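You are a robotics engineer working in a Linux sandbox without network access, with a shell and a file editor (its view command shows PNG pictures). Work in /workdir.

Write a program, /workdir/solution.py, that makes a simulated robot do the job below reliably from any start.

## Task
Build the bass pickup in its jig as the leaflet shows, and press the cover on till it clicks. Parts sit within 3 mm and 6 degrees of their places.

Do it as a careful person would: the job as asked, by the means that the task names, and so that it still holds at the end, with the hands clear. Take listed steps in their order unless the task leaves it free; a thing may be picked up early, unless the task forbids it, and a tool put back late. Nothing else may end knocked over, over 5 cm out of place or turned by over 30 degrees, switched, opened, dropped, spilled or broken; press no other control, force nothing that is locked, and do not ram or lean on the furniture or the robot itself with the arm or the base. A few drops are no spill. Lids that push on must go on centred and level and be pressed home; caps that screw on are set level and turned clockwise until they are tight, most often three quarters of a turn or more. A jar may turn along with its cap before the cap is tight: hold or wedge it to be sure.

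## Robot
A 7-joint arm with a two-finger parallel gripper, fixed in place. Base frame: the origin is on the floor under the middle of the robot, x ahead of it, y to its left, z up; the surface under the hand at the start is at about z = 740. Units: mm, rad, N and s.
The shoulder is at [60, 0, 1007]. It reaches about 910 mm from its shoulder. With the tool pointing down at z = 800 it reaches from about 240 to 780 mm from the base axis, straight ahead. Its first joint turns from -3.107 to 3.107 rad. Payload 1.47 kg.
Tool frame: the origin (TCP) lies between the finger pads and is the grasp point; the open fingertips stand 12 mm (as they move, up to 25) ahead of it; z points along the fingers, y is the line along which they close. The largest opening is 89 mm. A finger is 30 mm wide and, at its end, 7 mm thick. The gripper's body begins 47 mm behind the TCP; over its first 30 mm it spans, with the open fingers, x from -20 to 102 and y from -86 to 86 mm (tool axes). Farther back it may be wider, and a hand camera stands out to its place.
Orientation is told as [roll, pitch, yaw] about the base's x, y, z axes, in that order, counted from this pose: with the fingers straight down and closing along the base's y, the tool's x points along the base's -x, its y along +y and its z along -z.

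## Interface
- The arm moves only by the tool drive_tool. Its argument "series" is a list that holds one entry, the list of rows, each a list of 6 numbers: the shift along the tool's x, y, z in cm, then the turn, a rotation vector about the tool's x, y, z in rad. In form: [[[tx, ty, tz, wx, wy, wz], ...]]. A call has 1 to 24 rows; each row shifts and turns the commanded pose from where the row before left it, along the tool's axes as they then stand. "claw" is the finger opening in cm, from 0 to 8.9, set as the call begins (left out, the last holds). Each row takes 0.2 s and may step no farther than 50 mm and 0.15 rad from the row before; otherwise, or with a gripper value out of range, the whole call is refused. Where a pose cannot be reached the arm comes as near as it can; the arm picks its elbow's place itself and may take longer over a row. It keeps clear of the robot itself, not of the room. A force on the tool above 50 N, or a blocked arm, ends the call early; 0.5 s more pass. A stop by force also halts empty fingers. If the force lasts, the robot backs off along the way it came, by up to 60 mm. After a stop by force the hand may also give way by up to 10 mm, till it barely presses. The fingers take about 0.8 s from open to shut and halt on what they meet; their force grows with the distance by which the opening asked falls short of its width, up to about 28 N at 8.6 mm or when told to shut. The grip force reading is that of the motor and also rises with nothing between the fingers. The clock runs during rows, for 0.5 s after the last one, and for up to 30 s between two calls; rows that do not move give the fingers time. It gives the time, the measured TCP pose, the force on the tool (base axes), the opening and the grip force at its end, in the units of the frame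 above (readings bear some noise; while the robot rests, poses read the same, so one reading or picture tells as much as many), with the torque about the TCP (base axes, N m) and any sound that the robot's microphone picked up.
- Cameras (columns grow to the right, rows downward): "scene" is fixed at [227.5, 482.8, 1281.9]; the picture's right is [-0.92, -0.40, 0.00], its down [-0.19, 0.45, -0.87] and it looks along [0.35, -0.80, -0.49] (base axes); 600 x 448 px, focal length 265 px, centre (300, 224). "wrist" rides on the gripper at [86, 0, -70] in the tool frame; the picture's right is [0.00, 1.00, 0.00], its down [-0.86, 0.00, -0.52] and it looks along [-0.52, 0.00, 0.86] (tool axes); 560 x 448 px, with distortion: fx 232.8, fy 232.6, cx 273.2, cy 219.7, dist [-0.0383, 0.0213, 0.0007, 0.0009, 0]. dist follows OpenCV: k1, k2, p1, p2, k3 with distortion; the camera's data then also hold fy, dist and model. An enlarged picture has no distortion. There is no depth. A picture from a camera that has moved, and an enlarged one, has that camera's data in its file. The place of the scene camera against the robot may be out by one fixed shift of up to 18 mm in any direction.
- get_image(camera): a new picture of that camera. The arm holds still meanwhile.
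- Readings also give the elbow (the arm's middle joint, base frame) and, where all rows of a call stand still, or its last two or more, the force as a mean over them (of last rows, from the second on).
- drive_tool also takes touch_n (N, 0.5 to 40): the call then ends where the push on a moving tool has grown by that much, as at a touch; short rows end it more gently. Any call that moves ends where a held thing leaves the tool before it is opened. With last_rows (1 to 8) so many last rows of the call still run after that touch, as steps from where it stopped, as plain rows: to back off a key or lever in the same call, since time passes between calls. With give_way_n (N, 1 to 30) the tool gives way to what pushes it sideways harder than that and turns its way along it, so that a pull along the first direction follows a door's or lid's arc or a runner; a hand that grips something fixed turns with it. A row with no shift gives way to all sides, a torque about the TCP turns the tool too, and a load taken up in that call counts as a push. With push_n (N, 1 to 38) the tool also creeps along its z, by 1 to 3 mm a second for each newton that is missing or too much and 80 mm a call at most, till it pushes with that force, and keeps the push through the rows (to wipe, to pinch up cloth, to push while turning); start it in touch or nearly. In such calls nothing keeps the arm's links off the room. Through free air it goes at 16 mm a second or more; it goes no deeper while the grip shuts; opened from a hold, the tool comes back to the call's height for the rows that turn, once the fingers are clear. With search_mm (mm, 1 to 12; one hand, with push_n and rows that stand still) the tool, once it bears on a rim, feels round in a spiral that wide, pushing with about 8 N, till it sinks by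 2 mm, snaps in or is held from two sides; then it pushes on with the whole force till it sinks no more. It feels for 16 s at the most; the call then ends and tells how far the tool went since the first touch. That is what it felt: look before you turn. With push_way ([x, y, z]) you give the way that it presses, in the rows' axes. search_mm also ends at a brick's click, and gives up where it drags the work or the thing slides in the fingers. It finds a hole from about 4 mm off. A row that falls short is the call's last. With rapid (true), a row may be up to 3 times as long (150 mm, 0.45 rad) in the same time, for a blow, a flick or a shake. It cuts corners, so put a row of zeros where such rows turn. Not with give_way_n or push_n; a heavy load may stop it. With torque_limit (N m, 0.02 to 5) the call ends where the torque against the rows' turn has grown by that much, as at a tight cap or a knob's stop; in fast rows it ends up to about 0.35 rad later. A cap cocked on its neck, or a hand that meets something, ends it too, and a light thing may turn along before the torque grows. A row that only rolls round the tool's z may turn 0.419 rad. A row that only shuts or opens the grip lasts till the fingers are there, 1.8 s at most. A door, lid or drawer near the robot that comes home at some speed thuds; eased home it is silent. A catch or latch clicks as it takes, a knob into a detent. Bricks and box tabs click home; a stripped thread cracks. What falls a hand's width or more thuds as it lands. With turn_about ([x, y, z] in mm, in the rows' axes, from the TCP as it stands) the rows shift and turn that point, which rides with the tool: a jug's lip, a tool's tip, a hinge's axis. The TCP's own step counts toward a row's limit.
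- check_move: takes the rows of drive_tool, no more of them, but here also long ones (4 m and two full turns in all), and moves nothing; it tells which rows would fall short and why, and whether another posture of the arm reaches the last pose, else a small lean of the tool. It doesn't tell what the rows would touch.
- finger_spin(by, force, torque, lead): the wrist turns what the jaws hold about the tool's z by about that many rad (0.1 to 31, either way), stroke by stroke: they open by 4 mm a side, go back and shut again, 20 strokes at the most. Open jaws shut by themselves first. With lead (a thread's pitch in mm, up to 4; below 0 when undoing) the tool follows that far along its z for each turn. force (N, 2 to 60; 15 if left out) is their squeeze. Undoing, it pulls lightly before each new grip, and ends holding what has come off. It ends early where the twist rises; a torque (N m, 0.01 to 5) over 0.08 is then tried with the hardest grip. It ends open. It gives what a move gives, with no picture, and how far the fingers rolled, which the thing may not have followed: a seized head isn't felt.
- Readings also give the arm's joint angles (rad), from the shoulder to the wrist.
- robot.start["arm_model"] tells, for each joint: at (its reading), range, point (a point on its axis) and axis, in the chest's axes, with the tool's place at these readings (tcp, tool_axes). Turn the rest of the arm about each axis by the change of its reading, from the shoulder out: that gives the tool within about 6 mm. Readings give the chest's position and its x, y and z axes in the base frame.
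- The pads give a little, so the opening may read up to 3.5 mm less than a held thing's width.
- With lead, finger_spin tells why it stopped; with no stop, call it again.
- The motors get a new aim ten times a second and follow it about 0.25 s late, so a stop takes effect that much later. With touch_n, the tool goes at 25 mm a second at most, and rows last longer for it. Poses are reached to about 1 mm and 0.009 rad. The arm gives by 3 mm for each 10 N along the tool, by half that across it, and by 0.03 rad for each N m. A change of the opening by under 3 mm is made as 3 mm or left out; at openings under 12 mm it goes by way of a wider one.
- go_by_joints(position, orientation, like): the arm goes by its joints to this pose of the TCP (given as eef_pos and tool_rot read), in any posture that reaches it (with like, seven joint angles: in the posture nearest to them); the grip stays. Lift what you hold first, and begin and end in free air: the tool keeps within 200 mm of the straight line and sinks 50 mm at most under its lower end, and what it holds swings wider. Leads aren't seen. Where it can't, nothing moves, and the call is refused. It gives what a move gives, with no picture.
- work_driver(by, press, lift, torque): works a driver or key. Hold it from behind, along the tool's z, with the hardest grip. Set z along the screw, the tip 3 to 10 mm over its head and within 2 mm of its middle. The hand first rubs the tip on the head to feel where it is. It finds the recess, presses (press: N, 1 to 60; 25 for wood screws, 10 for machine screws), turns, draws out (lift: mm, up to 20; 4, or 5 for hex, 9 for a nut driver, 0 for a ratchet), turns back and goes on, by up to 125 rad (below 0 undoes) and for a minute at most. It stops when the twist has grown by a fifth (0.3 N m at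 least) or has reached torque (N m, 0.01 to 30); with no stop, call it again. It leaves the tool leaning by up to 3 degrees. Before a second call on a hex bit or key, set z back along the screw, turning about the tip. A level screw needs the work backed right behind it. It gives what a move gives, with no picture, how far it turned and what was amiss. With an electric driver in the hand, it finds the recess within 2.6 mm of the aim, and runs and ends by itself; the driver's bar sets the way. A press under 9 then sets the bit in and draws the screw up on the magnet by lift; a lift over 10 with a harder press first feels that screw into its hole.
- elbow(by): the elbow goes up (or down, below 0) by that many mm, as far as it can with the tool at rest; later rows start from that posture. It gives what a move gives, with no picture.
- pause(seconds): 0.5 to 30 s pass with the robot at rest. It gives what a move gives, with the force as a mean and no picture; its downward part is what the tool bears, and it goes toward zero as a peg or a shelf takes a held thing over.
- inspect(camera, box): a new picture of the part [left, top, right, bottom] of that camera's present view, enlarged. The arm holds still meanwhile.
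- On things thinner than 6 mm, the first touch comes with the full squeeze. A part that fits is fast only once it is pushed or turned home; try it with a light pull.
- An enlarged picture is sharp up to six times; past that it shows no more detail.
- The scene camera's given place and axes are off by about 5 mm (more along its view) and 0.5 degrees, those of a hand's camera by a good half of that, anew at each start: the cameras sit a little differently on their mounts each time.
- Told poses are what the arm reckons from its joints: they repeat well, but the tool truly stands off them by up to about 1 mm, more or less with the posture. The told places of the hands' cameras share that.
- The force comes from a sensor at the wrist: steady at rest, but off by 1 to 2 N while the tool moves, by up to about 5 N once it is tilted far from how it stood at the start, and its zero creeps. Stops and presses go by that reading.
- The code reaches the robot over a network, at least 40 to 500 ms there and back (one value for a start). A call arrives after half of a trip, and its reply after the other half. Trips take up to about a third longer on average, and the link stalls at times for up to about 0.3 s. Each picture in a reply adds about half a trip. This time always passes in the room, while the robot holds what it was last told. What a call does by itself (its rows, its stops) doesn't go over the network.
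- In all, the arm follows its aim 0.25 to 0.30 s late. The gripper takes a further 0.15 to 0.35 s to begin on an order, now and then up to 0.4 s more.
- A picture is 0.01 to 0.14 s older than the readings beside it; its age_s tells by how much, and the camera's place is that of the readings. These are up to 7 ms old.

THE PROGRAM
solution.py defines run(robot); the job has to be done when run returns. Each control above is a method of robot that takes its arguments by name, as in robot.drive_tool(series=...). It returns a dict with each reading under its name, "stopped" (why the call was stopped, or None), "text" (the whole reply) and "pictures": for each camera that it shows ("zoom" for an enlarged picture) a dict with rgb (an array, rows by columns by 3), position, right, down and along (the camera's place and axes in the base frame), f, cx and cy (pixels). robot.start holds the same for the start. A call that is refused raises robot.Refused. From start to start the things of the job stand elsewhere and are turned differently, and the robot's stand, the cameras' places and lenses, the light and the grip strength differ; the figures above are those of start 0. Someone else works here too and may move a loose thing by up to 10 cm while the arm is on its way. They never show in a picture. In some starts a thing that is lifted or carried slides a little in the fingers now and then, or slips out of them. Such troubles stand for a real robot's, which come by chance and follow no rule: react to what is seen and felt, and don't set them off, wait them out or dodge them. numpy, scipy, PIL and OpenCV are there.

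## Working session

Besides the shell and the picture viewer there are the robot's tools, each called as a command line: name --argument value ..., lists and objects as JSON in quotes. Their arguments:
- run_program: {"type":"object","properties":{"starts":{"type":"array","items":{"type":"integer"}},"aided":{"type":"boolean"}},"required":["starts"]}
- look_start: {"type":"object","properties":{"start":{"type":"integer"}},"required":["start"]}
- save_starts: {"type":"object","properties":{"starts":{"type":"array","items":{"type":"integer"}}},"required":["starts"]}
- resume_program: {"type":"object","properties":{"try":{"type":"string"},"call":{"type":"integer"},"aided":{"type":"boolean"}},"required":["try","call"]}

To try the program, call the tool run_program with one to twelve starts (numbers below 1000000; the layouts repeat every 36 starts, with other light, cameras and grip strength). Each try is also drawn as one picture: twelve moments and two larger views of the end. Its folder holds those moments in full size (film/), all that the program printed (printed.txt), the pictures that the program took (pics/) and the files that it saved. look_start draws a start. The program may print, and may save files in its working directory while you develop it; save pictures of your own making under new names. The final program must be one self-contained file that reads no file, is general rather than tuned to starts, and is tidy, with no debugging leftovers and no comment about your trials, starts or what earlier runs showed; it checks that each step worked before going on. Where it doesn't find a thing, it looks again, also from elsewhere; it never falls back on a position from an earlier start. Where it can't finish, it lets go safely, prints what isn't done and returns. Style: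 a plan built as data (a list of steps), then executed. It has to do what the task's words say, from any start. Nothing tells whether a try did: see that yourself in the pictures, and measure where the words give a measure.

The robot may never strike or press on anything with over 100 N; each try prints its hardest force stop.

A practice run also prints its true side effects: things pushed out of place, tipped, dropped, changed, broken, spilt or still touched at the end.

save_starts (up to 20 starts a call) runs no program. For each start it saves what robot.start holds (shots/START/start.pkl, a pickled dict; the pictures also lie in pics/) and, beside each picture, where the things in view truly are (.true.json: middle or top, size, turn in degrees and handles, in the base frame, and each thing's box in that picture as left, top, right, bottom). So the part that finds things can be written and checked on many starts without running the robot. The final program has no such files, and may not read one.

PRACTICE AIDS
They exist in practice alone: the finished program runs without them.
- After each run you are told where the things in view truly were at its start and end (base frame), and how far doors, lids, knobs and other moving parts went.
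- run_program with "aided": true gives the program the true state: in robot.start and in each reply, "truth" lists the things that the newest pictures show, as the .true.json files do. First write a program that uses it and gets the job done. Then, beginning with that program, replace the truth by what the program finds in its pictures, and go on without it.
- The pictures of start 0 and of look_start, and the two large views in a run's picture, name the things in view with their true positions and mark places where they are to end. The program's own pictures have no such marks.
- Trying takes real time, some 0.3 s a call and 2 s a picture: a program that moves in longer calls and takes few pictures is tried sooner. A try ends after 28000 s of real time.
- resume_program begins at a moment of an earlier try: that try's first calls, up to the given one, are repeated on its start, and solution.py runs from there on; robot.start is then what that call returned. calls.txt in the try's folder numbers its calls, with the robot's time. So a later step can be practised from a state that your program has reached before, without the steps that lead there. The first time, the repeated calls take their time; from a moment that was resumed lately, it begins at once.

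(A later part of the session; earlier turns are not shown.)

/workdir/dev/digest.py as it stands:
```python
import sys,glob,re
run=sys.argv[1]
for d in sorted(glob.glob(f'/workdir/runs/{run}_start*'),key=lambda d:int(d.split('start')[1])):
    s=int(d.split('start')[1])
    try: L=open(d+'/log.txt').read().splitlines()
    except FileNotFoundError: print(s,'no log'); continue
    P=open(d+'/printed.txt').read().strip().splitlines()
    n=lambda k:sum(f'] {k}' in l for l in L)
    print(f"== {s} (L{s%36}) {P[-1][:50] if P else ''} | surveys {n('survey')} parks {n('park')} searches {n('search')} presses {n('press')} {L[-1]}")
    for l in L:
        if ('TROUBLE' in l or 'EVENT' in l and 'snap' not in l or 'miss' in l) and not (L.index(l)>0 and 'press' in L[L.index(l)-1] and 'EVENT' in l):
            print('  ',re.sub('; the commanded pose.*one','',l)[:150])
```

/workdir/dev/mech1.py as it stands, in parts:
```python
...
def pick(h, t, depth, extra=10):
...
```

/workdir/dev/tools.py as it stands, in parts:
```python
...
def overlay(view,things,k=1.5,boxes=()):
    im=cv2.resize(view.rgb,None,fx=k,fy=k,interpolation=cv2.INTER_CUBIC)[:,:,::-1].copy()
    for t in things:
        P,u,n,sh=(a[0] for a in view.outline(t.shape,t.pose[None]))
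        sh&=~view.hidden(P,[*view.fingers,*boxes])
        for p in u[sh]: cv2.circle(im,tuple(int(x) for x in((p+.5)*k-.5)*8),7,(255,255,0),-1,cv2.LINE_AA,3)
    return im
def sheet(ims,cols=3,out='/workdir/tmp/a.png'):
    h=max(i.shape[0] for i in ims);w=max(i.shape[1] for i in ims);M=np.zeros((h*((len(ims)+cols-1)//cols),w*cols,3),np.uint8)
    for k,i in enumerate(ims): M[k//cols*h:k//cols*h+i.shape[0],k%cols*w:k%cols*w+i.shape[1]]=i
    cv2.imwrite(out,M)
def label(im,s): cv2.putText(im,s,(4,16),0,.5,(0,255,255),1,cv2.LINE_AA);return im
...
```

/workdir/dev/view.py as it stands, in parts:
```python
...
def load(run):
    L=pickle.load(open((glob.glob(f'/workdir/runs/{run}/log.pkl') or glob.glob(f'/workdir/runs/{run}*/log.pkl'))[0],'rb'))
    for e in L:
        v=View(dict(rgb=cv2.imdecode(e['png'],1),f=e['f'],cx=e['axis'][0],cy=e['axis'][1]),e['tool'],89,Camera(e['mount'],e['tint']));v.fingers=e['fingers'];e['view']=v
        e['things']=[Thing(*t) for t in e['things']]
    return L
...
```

```bash
cd /workdir; python3 dev/digest.py 016
```

```text
== 36 (L0) The pickup is built. | surveys 1 parks 2 searches 0 presses 1 [269 p68] cpu 234
== 46 (L10) The pickup is built. | surveys 2 parks 2 searches 1 presses 4 [333 p93] cpu 316
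   [211 p57] TROUBLE pole 1 into the near coil the pole is not in its seat
== 48 (L12) Not done: pole 3 into the near coil; pole 4 into t | surveys 3 parks 1 searches 0 presses 0 [409 p140] cpu 334
   [157 p44] EVENT None stopped in row 6: the held thing left the tool [563.7, -58.5, 841.2]
   [157 p44] miss [ 87.6  -4.3 -18.6] [0.  0.  0.1] [-0.197, 0.283, 0.087, 2.07, -0.04, 0.784, 1.614] time: 325.6
   [158 p44] TROUBLE pole 4 into the far coil the pole is not in the fingers
   [260 p77] miss [-1.8 -0.9 -1.7] [-0.  0. -0.] [-0.897, 0.977, 0.335, 1.375, 0.689, 1.325, 0.869] time: 593.4
   [261 p77] miss [-2.2 -1.7 -2. ] [ 0.  0. -0.] [-0.901, 0.976, 0.337, 1.381, 0.696, 1.319, 0.866] time: 594.4
   [262 p77] miss [-1.6 -1.3 -1.7] [ 0.  0. -0.] [-0.897, 0.976, 0.333, 1.377, 0.693, 1.321, 0.871] time: 595.5
   [262 p77] TROUBLE pole 3 into the near coil the arm does not get there
   [321 p104] TROUBLE pole 3 into the near coil the fingers do not get down beside the pole
   [343 p113] miss [ 8.   2.4 -0.6] [-0.   0.   2.2] [-3.061, -1.134, 1.552, 0.937, 1.222, 1.833, -0.304] time: 874.1
   [344 p113] miss [ 8.1  3.  -0.3] [-0.  -0.   1.5] [-3.065, -1.136, 1.552, 0.93, 1.222, 1.834, -0.984] time: 876.0
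   [345 p113] miss [ 6.7  3.  -0.6] [-0.  -0.   0.9] [-3.068, -1.14, 1.545, 0.929, 1.232, 1.838, -1.602] time: 877.9
   [345 p113] TROUBLE pole 3 into the near coil the arm does not get there
   [364 p122] miss [8.6 2.5 0.2] [-0. -0.  2.] [-3.06, -1.126, 1.573, 0.934, 1.197, 1.824, -0.426] time: 907.1
   [365 p122] miss [7.9 2.8 0.3] [-0.   0.   1.3] [-3.067, -1.138, 1.552, 0.93, 1.227, 1.836, -1.19] time: 909.0
   [366 p122] miss [ 5.9  1.7 -0.8] [-0.  -0.   0.7] [-3.061, -1.138, 1.546, 0.941, 1.227, 1.831, -1.785] time: 910.7
   [366 p122] TROUBLE pole 3 into the near coil the arm does not get there
   [385 p131] miss [ 7.4  1.5 -0.1] [-0.  -0.   2.2] [-3.058, -1.138, 1.548, 0.941, 1.22, 1.833, -0.302] time: 938.7
   [386 p131] miss [ 7.2  1.9 -0.1] [-0.  -0.   1.4] [-3.058, -1.134, 1.553, 0.944, 1.22, 1.829, -1.059] time: 940.6
   [387 p131] miss [ 7.   2.  -0.6] [-0. -0.  1.] [-3.058, -1.115, 1.588, 0.944, 1.183, 1.81, -1.511] time: 942.1
   [387 p131] TROUBLE pole 3 into the near coil the arm does not get there
   [406 p140] miss [6.  1.2 0.8] [-0.  0.  2.] [-3.061, -1.143, 1.539, 0.942, 1.234, 1.836, -0.513] time: 969.3
   [407 p140] miss [ 6.3  1.6 -0.2] [-0.  -0.   1.5] [-3.058, -1.14, 1.543, 0.942, 1.223, 1.831, -0.977] time: 970.7
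   [408 p140] miss [ 6.1  1.8 -0.3] [-0. -0.  1.] [-3.056, -1.119, 1.583, 0.949, 1.189, 1.81, -1.457] time: 972.2
   [408 p140] TROUBLE pole 3 into the near coil the arm does not get there
== 55 (L19) Not done: magnet into the plate's recess; far coil | surveys 6 parks 1 searches 1 presses 4 [463 p204] cpu 1596
   [35 p15] miss [-2.   1.3  0.3] [ 0.  0. -0.] [2.522, -0.48, -2.564, 1.93, -0.349, 0.831, 1.71] time: 50.4
   [134 p48] TROUBLE magnet into the plate's recess the magnet is not in its seat
   [192 p74] TROUBLE magnet into the plate's recess there is no room to take the magnet
   [244 p98] TROUBLE magnet into the plate's recess there is no room to take the magnet
   [332 p140] TROUBLE magnet into the plate's recess no magnet is to be seen
   [387 p167] TROUBLE magnet into the plate's recess there is no room to take the magnet
   [462 p204] TROUBLE magnet into the plate's recess no magnet is to be seen
== 57 (L21) Not done: pole 4 into the near coil; cover over th | surveys 2 parks 0 searches 0 presses 0 [391 p139] cpu 583
   [143 p49] miss [1.6 1.5 1.2] [-0. -0.  0.] [0.143, 0.307, -0.209, 2.11, 0.089, 0.737, 1.447] time: 606.0
   [285 p94] TROUBLE pole 4 into the near coil no pole is to be seen
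   [304 p103] miss [7.5 1.7 0.2] [-0.  0.  2.] [-3.056, -1.141, 1.539, 0.948, 1.234, 1.834, -0.443] time: 1094.2
   [305 p103] miss [ 6.6  2.4 -0.3] [-0.  -0.   1.3] [-3.061, -1.14, 1.546, 0.939, 1.227, 1.831, -1.133] time: 1096.2
   [306 p103] miss [ 7.   1.9 -0.6] [-0.  -0.   0.8] [-3.053, -1.141, 1.539, 0.951, 1.227, 1.829, -1.677] time: 1098.1
   [306 p103] TROUBLE pole 4 into the near coil the arm does not get there
   [325 p112] miss [ 6.9  2.4 -1.3] [-0.  -0.   1.6] [-3.058, -1.131, 1.557, 0.944, 1.215, 1.824, -0.855] time: 1127.3
   [326 p112] miss [ 6.8  2.9 -0.9] [-0.  -0.   1.1] [-3.061, -1.138, 1.548, 0.941, 1.227, 1.829, -1.401] time: 1129.1
   [327 p112] miss [ 6.1  2.8 -0.9] [-0.  -0.   0.7] [-3.058, -1.124, 1.573, 0.944, 1.197, 1.812, -1.742] time: 1130.5
   [327 p112] TROUBLE pole 4 into the near coil the arm does not get there
   [346 p121] miss [ 7.7  2.1 -1. ] [-0. -0.  2.] [-3.06, -1.134, 1.552, 0.939, 1.22, 1.831, -0.436] time: 1160.8
   [347 p121] miss [ 6.4  1.5 -1.1] [-0.  -0.   1.6] [-3.06, -1.134, 1.553, 0.941, 1.213, 1.826, -0.92] time: 1162.4
   [348 p121] miss [ 7.3  2.3 -0.5] [-0. -0.  1.] [-3.053, -1.138, 1.546, 0.949, 1.223, 1.826, -1.522] time: 1164.3
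   [348 p121] TROUBLE pole 4 into the near coil the arm does not get there
   [367 p130] miss [7.1 0.9 0.6] [0.  0.  1.9] [-3.061, -1.14, 1.546, 0.942, 1.229, 1.836, -0.576] time: 1193.9
   [368 p130] miss [6.4 2.7 0.2] [-0.  -0.   1.1] [-3.068, -1.14, 1.552, 0.929, 1.227, 1.834, -1.396] time: 1196.1
   [369 p130] miss [4.5 1.3 0.2] [-0.  -0.   0.5] [-3.065, -1.117, 1.592, 0.941, 1.182, 1.81, -1.937] time: 1198.8
   [369 p130] TROUBLE pole 4 into the near coil the arm does not get there
   [388 p139] miss [ 5.5  0.7 -0.8] [-0.   0.   2.1] [-3.056, -1.14, 1.541, 0.951, 1.229, 1.831, -0.38] time: 1229.5
   [389 p139] miss [ 6.4  1.6 -1.1] [-0.  -0.   1.6] [-3.058, -1.134, 1.552, 0.944, 1.22, 1.827, -0.908] time: 1231.3
   [390 p139] miss [ 5.6  1.1 -0.6] [-0. -0.  1.] [-3.06, -1.143, 1.538, 0.946, 1.232, 1.833, -1.442] time: 1233.1
   [390 p139] TROUBLE pole 4 into the near coil the arm does not get there
== 60 (L24) The pickup is built. | surveys 2 parks 1 searches 0 presses 1 [290 p81] cpu 97
   [50 p21] TROUBLE plate into the jig the plate is not where it was
== 61 (L25) Not done: plate into the jig; magnet into the plat | surveys 0 parks 0 searches 0 presses 0 [115 p47] cpu 2
   [17 p7] miss [ 2.  -0.9 -1.1] [-0.   0.   3.1] [-3.058, -1.133, 1.552, 0.958, 1.215, 1.82, 0.644] time: 27.1
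   [18 p7] miss [ 3.9 -0.8 -0.8] [-0.   0.   2.2] [-3.056, -1.136, 1.546, 0.955, 1.22, 1.826, -0.314] time: 29.6
   [19 p7] miss [ 4.2  1.  -1.1] [-0.  -0.   1.5] [-3.053, -1.138, 1.545, 0.955, 1.218, 1.82, -0.995] time: 31.8
   [19 p7] TROUBLE plate into the jig the arm does not get there
   [36 p15] miss [ 5.1  0.1 -0.9] [-0.  0.  2.] [-3.058, -1.115, 1.587, 0.951, 1.185, 1.81, -0.51] time: 59.7
   [37 p15] miss [ 5.4  1.5 -1. ] [-0.   0.   1.5] [-3.061, -1.131, 1.557, 0.944, 1.216, 1.826, -0.979] time: 61.4
   [38 p15] miss [ 5.   1.7 -0.7] [-0. -0.  1.] [-3.058, -1.134, 1.552, 0.949, 1.218, 1.822, -1.531] time: 63.4
   [38 p15] TROUBLE plate into the jig the arm does not get there
   [55 p23] miss [ 9.   2.5 -0.5] [-0.  -0.   2.3] [-3.058, -1.138, 1.546, 0.937, 1.225, 1.836, -0.166] time: 90.7
   [56 p23] miss [ 8.6  3.  -0.6] [-0.  -0.   1.5] [-3.06, -1.14, 1.545, 0.935, 1.225, 1.834, -0.99] time: 93.1
   [57 p23] miss [ 7.4  2.7 -0.7] [-0. -0.  1.] [-3.058, -1.121, 1.583, 0.944, 1.19, 1.812, -1.464] time: 94.8
   [57 p23] TROUBLE plate into the jig the arm does not get there
   [74 p31] miss [6.1 1.  0.1] [-0.  -0.   1.9] [-3.061, -1.141, 1.543, 0.942, 1.229, 1.834, -0.576] time: 123.8
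   [75 p31] miss [ 6.2  0.9 -0.1] [-0.  -0.   1.4] [-3.056, -1.136, 1.55, 0.949, 1.218, 1.826, -1.127] time: 125.8
   [76 p31] miss [ 5.9  2.2 -1.2] [-0.  -0.   0.9] [-3.061, -1.138, 1.545, 0.939, 1.225, 1.831, -1.541] time: 127.5
   [76 p31] TROUBLE plate into the jig the arm does not get there
   [93 p39] miss [ 3.1 -0.5  0.3] [-0.   0.   3.1] [-3.054, -1.136, 1.548, 0.962, 1.22, 1.82, 0.639] time: 153.8
   [94 p39] miss [3.8 0.6 0.5] [-0.   0.   2.1] [-3.054, -1.141, 1.539, 0.956, 1.229, 1.826, -0.384] time: 156.4
   [95 p39] miss [4.3 0.7 0. ] [-0.  -0.   1.4] [-3.06, -1.136, 1.55, 0.946, 1.218, 1.826, -1.114] time: 158.5
   [95 p39] TROUBLE plate into the jig the arm does not get there
   [112 p47] miss [9.  2.5 0.9] [-0. -0.  2.] [-3.063, -1.141, 1.545, 0.934, 1.23, 1.84, -0.436] time: 185.0
   [113 p47] miss [7.4 1.9 0.2] [-0.  -0.   1.4] [-3.061, -1.138, 1.55, 0.941, 1.225, 1.834, -1.126] time: 187.2
   [114 p47] miss [7.  2.8 0.4] [-0.  -0.   0.9] [-3.061, -1.141, 1.546, 0.935, 1.225, 1.831, -1.604] time: 188.9
   [114 p47] TROUBLE plate into the jig the arm does not get there
== 62 (L26) Not done: pole 4 into the near coil; cover over th | surveys 1 parks 0 searches 0 presses 0 [364 p124] cpu 374
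   [215 p65] miss [ 0.6  1.8 -1. ] [0. 0. 0.] [-0.976, 0.353, 0.867, 2.189, -0.387, 0.754, 1.726] time: 699.1
   [256 p79] miss [ 8.2  2.5 -0.6] [-0.  -0.   2.1] [-3.058, -1.136, 1.55, 0.941, 1.222, 1.833, -0.37] time: 756.5
   [257 p79] miss [ 7.3  2.  -0.4] [-0.  -0.   1.3] [-3.058, -1.138, 1.55, 0.942, 1.22, 1.829, -1.175] time: 758.5
   [258 p79] miss [ 7.5  2.1 -1.1] [-0.  -0.   0.8] [-3.058, -1.141, 1.538, 0.942, 1.234, 1.836, -1.639] time: 759.9
   [258 p79] TROUBLE pole 4 into the near coil the arm does not get there
   [277 p88] miss [ 7.5  2.2 -0.3] [-0.  -0.   1.8] [-3.058, -1.136, 1.553, 0.942, 1.218, 1.827, -0.646] time: 783.5
   [278 p88] miss [ 7.3  2.3 -0.6] [-0.  -0.   1.2] [-3.054, -1.136, 1.552, 0.948, 1.218, 1.824, -1.244] time: 785.0
   [279 p88] miss [ 7.   1.9 -0.3] [-0.  -0.   0.9] [-3.053, -1.122, 1.58, 0.953, 1.19, 1.808, -1.59] time: 786.2
   [279 p88] TROUBLE pole 4 into the near coil the arm does not get there
   [298 p97] miss [ 7.2  2.4 -0.6] [-0.   0.   1.8] [-3.06, -1.136, 1.552, 0.942, 1.223, 1.831, -0.714] time: 810.3
   [299 p97] miss [ 6.1  1.4 -0.8] [-0.  -0.   1.2] [-3.06, -1.133, 1.555, 0.944, 1.216, 1.826, -1.333] time: 811.9
   [300 p97] miss [ 6.2  1.6 -0.4] [-0.  -0.   0.8] [-3.06, -1.141, 1.543, 0.942, 1.229, 1.833, -1.726] time: 813.3
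   [300 p97] TROUBLE pole 4 into the near coil the arm does not get there
   [319 p106] miss [ 8.4  2.6 -0.4] [-0. -0.  2.] [-3.058, -1.14, 1.546, 0.939, 1.222, 1.833, -0.51] time: 837.1
   [320 p106] miss [ 7.   2.1 -0.2] [-0.  -0.   1.4] [-3.058, -1.136, 1.552, 0.944, 1.22, 1.827, -1.107] time: 838.7
   [321 p106] miss [ 7.4  2.6 -0.6] [-0.  -0.   0.9] [-3.058, -1.138, 1.548, 0.941, 1.223, 1.829, -1.595] time: 840.1
   [321 p106] TROUBLE pole 4 into the near coil the arm does not get there
   [340 p115] miss [ 5.4  1.2 -0.9] [-0.   0.   1.8] [-3.063, -1.138, 1.548, 0.942, 1.227, 1.833, -0.714] time: 865.1
   [341 p115] miss [ 5.4  1.4 -0.6] [-0.  -0.   1.2] [-3.061, -1.134, 1.555, 0.942, 1.216, 1.827, -1.264] time: 866.7
   [342 p115] miss [5.  1.2 0.1] [-0.   0.   0.7] [-3.065, -1.08, 1.662, 0.949, 1.119, 1.777, -1.798] time: 868.3
   [342 p115] TROUBLE pole 4 into the near coil the arm does not get there
   [361 p124] miss [ 6.2  1.2 -0.5] [-0.   0.   1.8] [-3.061, -1.141, 1.543, 0.944, 1.234, 1.836, -0.716] time: 893.3
   [362 p124] miss [ 5.8  1.3 -0.8] [-0.   0.   1.2] [-3.061, -1.138, 1.548, 0.942, 1.225, 1.831, -1.269] time: 894.9
   [363 p124] miss [ 6.1  1.7 -1.1] [-0.  -0.   0.7] [-3.061, -1.138, 1.546, 0.939, 1.225, 1.833, -1.745] time: 896.3
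   [363 p124] TROUBLE pole 4 into the near coil the arm does not get there
== 65 (L29) The pickup is built. | surveys 2 parks 1 searches 1 presses 3 [304 p85] cpu 144
   [115 p35] TROUBLE far coil onto its pins the coil is not in its seat
== 67 (L31) Not done: pole 4 into the near coil; cover over th | surveys 8 parks 4 searches 1 presses 2 [653 p235] cpu 621
   [50 p21] TROUBLE plate into the jig the plate is not where it was
   [105 p42] EVENT None stopped in row 2: the held thing left the tool [565.7, -238.9, 772.8]
   [105 p42] TROUBLE magnet into the plate's recess the magnet is not in the fingers
   [157 p62] EVENT None stopped in row 2: it sank and bears again, or is held from two sides; the commanded pose i [646.4, 50.0, 785.4]
   [171 p65] TROUBLE far coil onto its pins the fingers do not get down beside the coil
   [230 p88] TROUBLE near coil onto its pins the coil is not in the fingers
   [384 p129] EVENT None stopped in row 9: the held thing left the tool [661.5, 208.0, 839.9]
   [384 p129] miss [-183.3  -26.3  -29.1] [ 0.  -0.  -0.5] [0.463, 0.689, -0.147, 1.443, 0.035, 1.004, 1.379] time: 919.2
   [385 p129] TROUBLE pole 1 into the near coil the pole is not in the fingers
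   [485 p161] miss [-1.7 -0.9 -1. ] [-0.  0. -0.] [-0.552, 0.56, 0.244, 2.075, 0.806, 1.236, 0.545] time: 1165.6
   [486 p161] miss [-1.7 -1.2 -1.1] [ 0.  0. -0.] [-0.552, 0.56, 0.244, 2.075, 0.81, 1.234, 0.545] time: 1166.7
   [487 p161] miss [-1.8 -1.3 -1.2] [ 0.  0. -0.] [-0.552, 0.562, 0.244, 2.075, 0.81, 1.236, 0.545] time: 1167.8
   [487 p161] TROUBLE pole 4 into the near coil the arm does not get there
   [530 p181] EVENT None stopped in row 3: the force on the tool passed its limit at 50 N (the readings are from af [477.2, 77.1, 790.1]
   [530 p181] TROUBLE pole 4 into the near coil the arm was stopped: stopped in row 3: the force on the tool passed its limit at 50 N (the readings are f
   [552 p190] miss [ 7.5  2.1 -0.3] [-0. -0.  2.] [-3.058, -1.136, 1.552, 0.942, 1.22, 1.829, -0.506] time: 1326.5
   [553 p190] miss [ 6.8  2.  -0.6] [-0.  -0.   1.3] [-3.06, -1.138, 1.548, 0.941, 1.222, 1.831, -1.173] time: 1328.4
   [554 p190] miss [ 6.4  2.  -0.4] [-0.  -0.   0.8] [-3.06, -1.119, 1.585, 0.942, 1.185, 1.812, -1.632] time: 1329.9
   [554 p190] TROUBLE pole 4 into the near coil the arm does not get there
   [573 p199] miss [7.1 1.8 0.5] [-0.   0.   1.4] [-3.061, -1.133, 1.559, 0.942, 1.216, 1.829, -1.054] time: 1359.1
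   [574 p199] miss [6.  2.2 0.6] [-0.  -0.   0.8] [-3.063, -1.141, 1.548, 0.937, 1.223, 1.829, -1.642] time: 1360.8
   [610 p217] TROUBLE pole 4 into the near coil no pole is to be seen
   [629 p226] miss [ 6.2  1.4 -0.5] [-0.  -0.   1.7] [-3.06, -1.14, 1.545, 0.942, 1.225, 1.833, -0.785] time: 1641.8
   [630 p226] miss [ 6.   1.7 -0.7] [-0.  -0.   1.3] [-3.061, -1.14, 1.546, 0.941, 1.225, 1.831, -1.183] time: 1643.3
   [631 p226] miss [ 5.7  1.9 -0.8] [-0.  -0.   0.8] [-3.06, -1.121, 1.583, 0.942, 1.189, 1.812, -1.637] time: 1644.8
   [631 p226] TROUBLE pole 4 into the near coil the arm does not get there
   [650 p235] miss [ 2.2 -0.7 -0.9] [-0.   0.   3.1] [-3.061, -1.138, 1.545, 0.951, 1.223, 1.826, 0.642] time: 1670.9
   [651 p235] miss [ 3.1  0.7 -0.7] [-0.   0.   2.1] [-3.063, -1.136, 1.548, 0.946, 1.223, 1.826, -0.38] time: 1673.2
   [652 p235] miss [ 4.   0.9 -1.6] [-0.  -0.   1.3] [-3.06, -1.134, 1.55, 0.948, 1.218, 1.822, -1.173] time: 1675.3
   [652 p235] TROUBLE pole 4 into the near coil the arm does not get there
== 69 (L33) Not done: far coil onto its pins; near coil onto i | surveys 1 parks 1 searches 1 presses 0 [215 p82] cpu 47
   [70 p24] EVENT None stopped in row 2: it sank and bears again, or is held from two sides; the commanded pose i [646.9, -100.0, 778.5]
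   [84 p27] TROUBLE magnet into the plate's recess the magnet is not in the fingers
   [107 p37] miss [7.9 2.4 0.2] [-0.  0.  2.] [-3.06, -1.14, 1.546, 0.942, 1.23, 1.834, -0.447] time: 261.7
   [108 p37] miss [ 7.3  3.  -0.3] [-0.  -0.   1.2] [-3.06, -1.138, 1.55, 0.942, 1.225, 1.827, -1.332] time: 264.2
   [109 p37] miss [ 6.   2.  -0.2] [-0.  -0.   0.8] [-3.049, -1.122, 1.576, 0.956, 1.192, 1.805, -1.723] time: 266.0
   [109 p37] TROUBLE far coil onto its pins the arm does not get there
   [128 p46] miss [8.  2.6 0.6] [-0.   0.   1.8] [-3.063, -1.129, 1.571, 0.937, 1.208, 1.826, -0.644] time: 301.1
   [129 p46] miss [6.4 2.1 0.8] [-0. -0.  1.] [-3.06, -1.14, 1.548, 0.942, 1.223, 1.829, -1.438] time: 303.6
   [130 p46] miss [ 6.1  2.1 -0.3] [-0.  -0.   0.7] [-3.061, -1.124, 1.576, 0.941, 1.199, 1.817, -1.768] time: 305.3
   [130 p46] TROUBLE far coil onto its pins the arm does not get there
   [149 p55] miss [ 6.9  2.2 -0.3] [-0.  -0.   1.7] [-3.061, -1.134, 1.557, 0.939, 1.218, 1.829, -0.78] time: 340.1
   [150 p55] miss [ 6.   1.4 -0.3] [-0. -0.  1.] [-3.054, -1.14, 1.545, 0.951, 1.22, 1.826, -1.449] time: 342.3
   [151 p55] miss [ 6.2  2.3 -0.3] [-0.  -0.   0.7] [-3.058, -1.124, 1.576, 0.946, 1.197, 1.813, -1.773] time: 344.1
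   [151 p55] TROUBLE far coil onto its pins the arm does not get there
   [170 p64] miss [ 8.6  2.3 -0.2] [-0.   0.   2.2] [-3.063, -1.136, 1.553, 0.935, 1.222, 1.834, -0.297] time: 378.7
   [171 p64] miss [7.1 1.9 0.3] [-0.  -0.   1.4] [-3.058, -1.143, 1.541, 0.942, 1.229, 1.834, -1.124] time: 381.2
   [172 p64] miss [ 6.1  1.8 -0.5] [-0.  -0.   0.9] [-3.063, -1.121, 1.581, 0.941, 1.194, 1.815, -1.602] time: 383.1
   [172 p64] TROUBLE far coil onto its pins the arm does not get there
   [191 p73] miss [7.  2.4 0.2] [-0.  -0.   1.6] [-3.061, -1.143, 1.541, 0.939, 1.234, 1.834, -0.85] time: 418.0
   [192 p73] miss [ 6.1  2.  -0.2] [-0.  -0.   0.9] [-3.063, -1.138, 1.548, 0.941, 1.227, 1.831, -1.541] time: 420.3
   [193 p73] miss [ 4.8  1.3 -0.3] [-0.  -0.   0.6] [-3.054, -1.126, 1.571, 0.955, 1.197, 1.81, -1.878] time: 422.0
   [193 p73] TROUBLE far coil onto its pins the arm does not get there
   [212 p82] miss [5.4 1.4 0.6] [-0.  -0.   1.6] [-3.065, -1.126, 1.576, 0.942, 1.201, 1.819, -0.853] time: 457.5
   [213 p82] miss [ 5.3  1.2 -0.1] [-0.  -0.   0.9] [-3.06, -1.136, 1.552, 0.948, 1.222, 1.827, -1.539] time: 459.8
   [214 p82] miss [ 5.1  1.3 -0.5] [-0.  -0.   0.6] [-3.058, -1.121, 1.578, 0.949, 1.194, 1.812, -1.876] time: 461.4
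   [214 p82] TROUBLE far coil onto its pins the arm does not get there
== 71 (L35) Not done: plate into the jig; magnet into the plat | surveys 2 parks 0 searches 0 presses 0 [202 p84] cpu 197
   [35 p15] miss [-0.4  1.4  2.2] [-0.  0. -0.] [-0.093, 0.571, 0.204, 1.7, -0.148, 0.89, 1.74] time: 59.5
   [54 p21] TROUBLE plate into the jig the plate is not in the fingers
   [114 p48] TROUBLE plate into the jig the plate is not in the fingers
   [136 p57] miss [6.  1.1 0.7] [-0.   0.   1.8] [-3.061, -1.141, 1.543, 0.946, 1.234, 1.834, -0.716] time: 433.6
   [137 p57] miss [ 5.9  1.5 -0.2] [-0.  -0.   1.2] [-3.065, -1.117, 1.592, 0.937, 1.183, 1.813, -1.325] time: 435.4
   [138 p57] miss [5.2 1.5 0.2] [-0.  -0.   0.7] [-3.061, -1.133, 1.557, 0.946, 1.218, 1.824, -1.787] time: 437.0
   [138 p57] TROUBLE plate into the jig the arm does not get there
   [157 p66] miss [ 6.3  1.6 -0.6] [-0.   0.   2.3] [-3.056, -1.136, 1.548, 0.949, 1.223, 1.827, -0.171] time: 468.2
   [158 p66] miss [ 6.   1.6 -1. ] [-0.  -0.   1.6] [-3.06, -1.138, 1.545, 0.944, 1.225, 1.831, -0.855] time: 470.3
   [159 p66] miss [ 6.   1.9 -0.4] [-0.  -0.   1.1] [-3.058, -1.115, 1.59, 0.948, 1.182, 1.806, -1.401] time: 472.1
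   [159 p66] TROUBLE plate into the jig the arm does not get there
   [178 p75] miss [ 5.8  0.8 -1.2] [-0.  -0.   1.8] [-3.061, -1.136, 1.546, 0.941, 1.222, 1.833, -0.644] time: 503.0
   [179 p75] miss [ 5.8  0.9 -2. ] [-0.  -0.   1.4] [-3.063, -1.133, 1.553, 0.939, 1.22, 1.831, -1.114] time: 504.6
   [180 p75] miss [ 5.8  1.4 -0.4] [-0.  -0.   0.8] [-3.06, -1.136, 1.552, 0.944, 1.218, 1.827, -1.669] time: 506.4
   [180 p75] TROUBLE plate into the jig the arm does not get there
   [199 p84] miss [ 7.6  2.5 -0.7] [-0. -0.  2.] [-3.061, -1.136, 1.552, 0.935, 1.222, 1.833, -0.436] time: 536.3
   [200 p84] miss [ 6.9  2.4 -0.9] [-0.   0.   1.3] [-3.063, -1.133, 1.555, 0.937, 1.22, 1.831, -1.194] time: 538.3
   [201 p84] miss [ 6.1  2.1 -0.3] [-0.  -0.   0.7] [-3.061, -1.138, 1.548, 0.939, 1.223, 1.831, -1.782] time: 540.1
   [201 p84] TROUBLE plate into the jig the arm does not get there
```

```bash
cd /workdir && cat > dev/lg.sh <<'E'
#!/bin/bash
# lg.sh RUN START FROM TO : log lines for calls FROM..TO
awk -v a=$3 -v b=$4 '{n=substr($1,2)+0} n>=a && n<=b && !/\] miss/' /workdir/runs/$1_start$2/log.txt | cut -c1-${5:-150}
E
chmod +x dev/lg.sh; for a in "55 95 134" "65 100 115" "65 135 140" "65 294 304" "69 78 90" "71 48 54" "71 108 114"; do echo "-- $a"; dev/lg.sh 016 $a 130; done
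```

```text
-- 55 95 134
[96 p41] hover plate 0.84 slid [-0.   0.2  1.5] [-2.4  1.2 -1. ]
[98 p41] touch [ 0.2 -0.4  2. ] fall 0.0 [-0.2  0.   0.6]
[99 p41] search [-1.  -0.5 -1.5] [1.9 0.8 7.4]
[103 p42] placed plate 0.77 [-0.9  1.1 -0.9] [1.  1.3 1.3]
[105 p43] look magnet [ 610.1 -137.5  735.5] yaw 169.2 tilt 1.9 0.89 moved [-0.6 -0.4 -4.5]
[107 p43] down cost 5.8 lean 3 twist 3.2 open 17 [-0.3 -0.1  0.7] [ 0.4 -0.5  1.2]
[108 p43] grip 12.0 [0.1 0.  0.4]
[111 p44] hover magnet 0.7 slid [-0.7  0.2 -0.2] [ 2.1  3.2 -5.6]
[113 p44] park magnet [ 400. -160.  740.] yaw 64.8 tilt 0.0 [-0.3  0.6 -2.7] [-0.2 -0.2  0. ]
[117 p45] look magnet [ 398.7 -161.6  738. ] yaw 65.6 tilt 1.0 0.87 moved [-1.3 -1.6 -2. ]
[119 p45] down cost 0.0 lean 1 twist 1.6 open 22 [-0.  -0.3 -0. ] [-0.3 -0.4  0.5]
[120 p45] grip 12.0 [-0.3 -0.2  0.7]
[123 p46] hover magnet 0.7 slid [-0.   0.1  0. ] [-1.8 -0.5  4.7]
[125 p46] touch [ 0.1 -0.  -1. ] fall 0.0 [-0.2 -0.2 -0.1]
[129 p47] placed magnet 0.62 [-1.   1.2  1.8] [1.2 1.4 3.4]
[131 p47] press 6 -3.16 [-0.1  0.   0.5] False
[134 p48] placed magnet 0.77 [-1.1 -0.1  7.9] [1.2 0.6 8.2]
[134 p48] TROUBLE magnet into the plate's recess the magnet is not in its seat
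-- 65 100 115
[102 p33] hover coil 0.91 slid [0.1 0.1 0. ] [ 0.6 -0.9  7.8]
[104 p33] touch [0.7 0.1 1.8] fall 0.0 [0.  0.4 0.2]
[105 p33] search [1.2 0.2 0.8] [-3.6  0.6  7.2]
[109 p34] placed coil 0.88 [ 0.2 -0.9  1. ] [0.4 1.3 2.3]
[112 p34] press 6 1.04 [-2.4  0.7  5.3] False
[115 p35] placed coil 0.88 [ 0.1 -1.1  1.1] [0.3 1.3 2.3]
[115 p35] TROUBLE far coil onto its pins the coil is not in its seat
-- 65 135 140
-- 65 294 304
[295 p85] placed cover 0.97 [-0.3 -0.5  1.4] [0.4 0.7 1.4]
[298 p85] press 20 0.58 [-5.   1.4 17.1] False
[299 p85] EVENT None stopped in row 4: the held thing left the tool; the commanded pose is now the measured one [647.0, -50.8, 820
[302 p85] EVENT snap None [650.7, -50.0, 805.5]
[302 p85] press 32 -0.72 [-8.7  2.5 24.7] True
[303 p85] EVENT pop stopped in row 2: the held thing left the tool; the commanded pose is now the measured one [648.9, -50.5, 807.
[304 p85] cpu 144
-- 69 78 90
[78 p26] down cost 0.8 lean 4 twist 2.9 open 22 [-0.6 -0.   0.6] [-0.5  0.3  0. ]
[79 p26] grip 12.2 [-0.4  0.3  0.1]
[82 p27] hover magnet 0.56 slid [0.8 0.1 0.4] [-0.6 17.8 -0.7]
[84 p27] touch [-0.2 -0.4  3.5] fall 0.0 [-0.3  0.3  0.2]
[84 p27] TROUBLE magnet into the plate's recess the magnet is not in the fingers
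[88 p28] placed magnet 0.87 [ 0.2  0.6 -0.9] [0.3 0.9 1.2]
[90 p29] placed coil 0.22 [-0.1 -1.3  0.1] [0.1 1.5 0.4]
-- 71 48 54
[48 p20] rise -0.041360134997830755
[49 p20] survey jig(648,49,0) stand(608,234,0) cover(738,-69,0) plate(628,-160,14) coil(437,-27,0) coil(822,-166,0) magnet(706,220
[51 p21] look plate [ 627.  -159.5  749.2] yaw 78.3 tilt 14.5 0.85 moved [-0.3  0.5  0. ]
[53 p21] down cost 0.0 lean 14 twist 1.6 open 61 [ 0.2 -1.3  0.5] [-0.2  0.1  0.4]
[54 p21] grip 0.0 [ 0.4 -0.1  3. ]
[54 p21] TROUBLE plate into the jig the plate is not in the fingers
-- 71 108 114
[109 p47] examine pole [594.6   7.3 740. ] yaw -8.8 tilt 0.3 0.71 [594.4   7.1 740. ] yaw -12.9 tilt 0.3 0.7
[109 p47] survey jig(648,49,0) stand(608,234,0) cover(738,-69,0) plate(629,-161,13) coil(437,-27,0) coil(823,-167,0) magnet(706,22
[111 p48] look plate [ 627.4 -158.8  748.3] yaw 77.4 tilt 13.6 0.87 moved [-1.3  1.7 -0. ]
[113 p48] down cost 0.8 lean 14 twist 4.8 open 59 [-0.1  0.2  0. ] [-0.2  0.4 -0.1]
[114 p48] grip 0.0 [-0.1  0.1  3.1]
[114 p48] TROUBLE plate into the jig the plate is not in the fingers
```

```bash
cd /workdir && cat > dev/pick.py <<'E'
import sys; sys.path.insert(0,'/workdir')
from dev.tools import *
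from dev.view import load
# pick.py RUN k cols start:idx,idx start:idx ... ; a trailing p = plain
run,k,cols=sys.argv[1],float(sys.argv[2]),int(sys.argv[3]); ims=[]
for a in sys.argv[4:]:
    s,idx=a.split(':'); L=load(f'{run}_start{s}')
    for i in idx.split(','):
        e=L[int(i.rstrip('p'))]; ims.append(label(overlay(e['view'],[] if i.endswith('p') else e['things'],k),f"{s}:{i} {e['tag']} {'' if e['share'] is None else round(e['share'],2)}"))
sheet(ims,cols)
E
grep -h "magnet" runs/016_start65/log.txt | cut -c1-130; python3 dev/pick.py 016 0.95 3 55:43,46,47p 65:30,31p,34p
```

```text
[52 p22] survey jig(647,-50,0) stand(608,134,0) cover(777,36,0) plate(453,-80,0) rest(582,-210,0) coil(567,-320,0) coil(782,-237,0
[68 p26] look magnet [706.2 175.4 737.4] yaw 140.5 tilt 1.5 0.88 moved [-1.5  1.4 -2.6]
[82 p29] look magnet [706.  175.6 737.4] yaw 140.1 tilt 1.5 0.82 moved [-0.2  0.1  0. ]
[88 p30] hover magnet 0.76 slid [-0.5 -0.1 -0.3] [ 2.5 -5.   6.1]
[94 p31] placed magnet 0.96 [-1.2  0.6 -1. ] [1.3 0.8 1.3]
```

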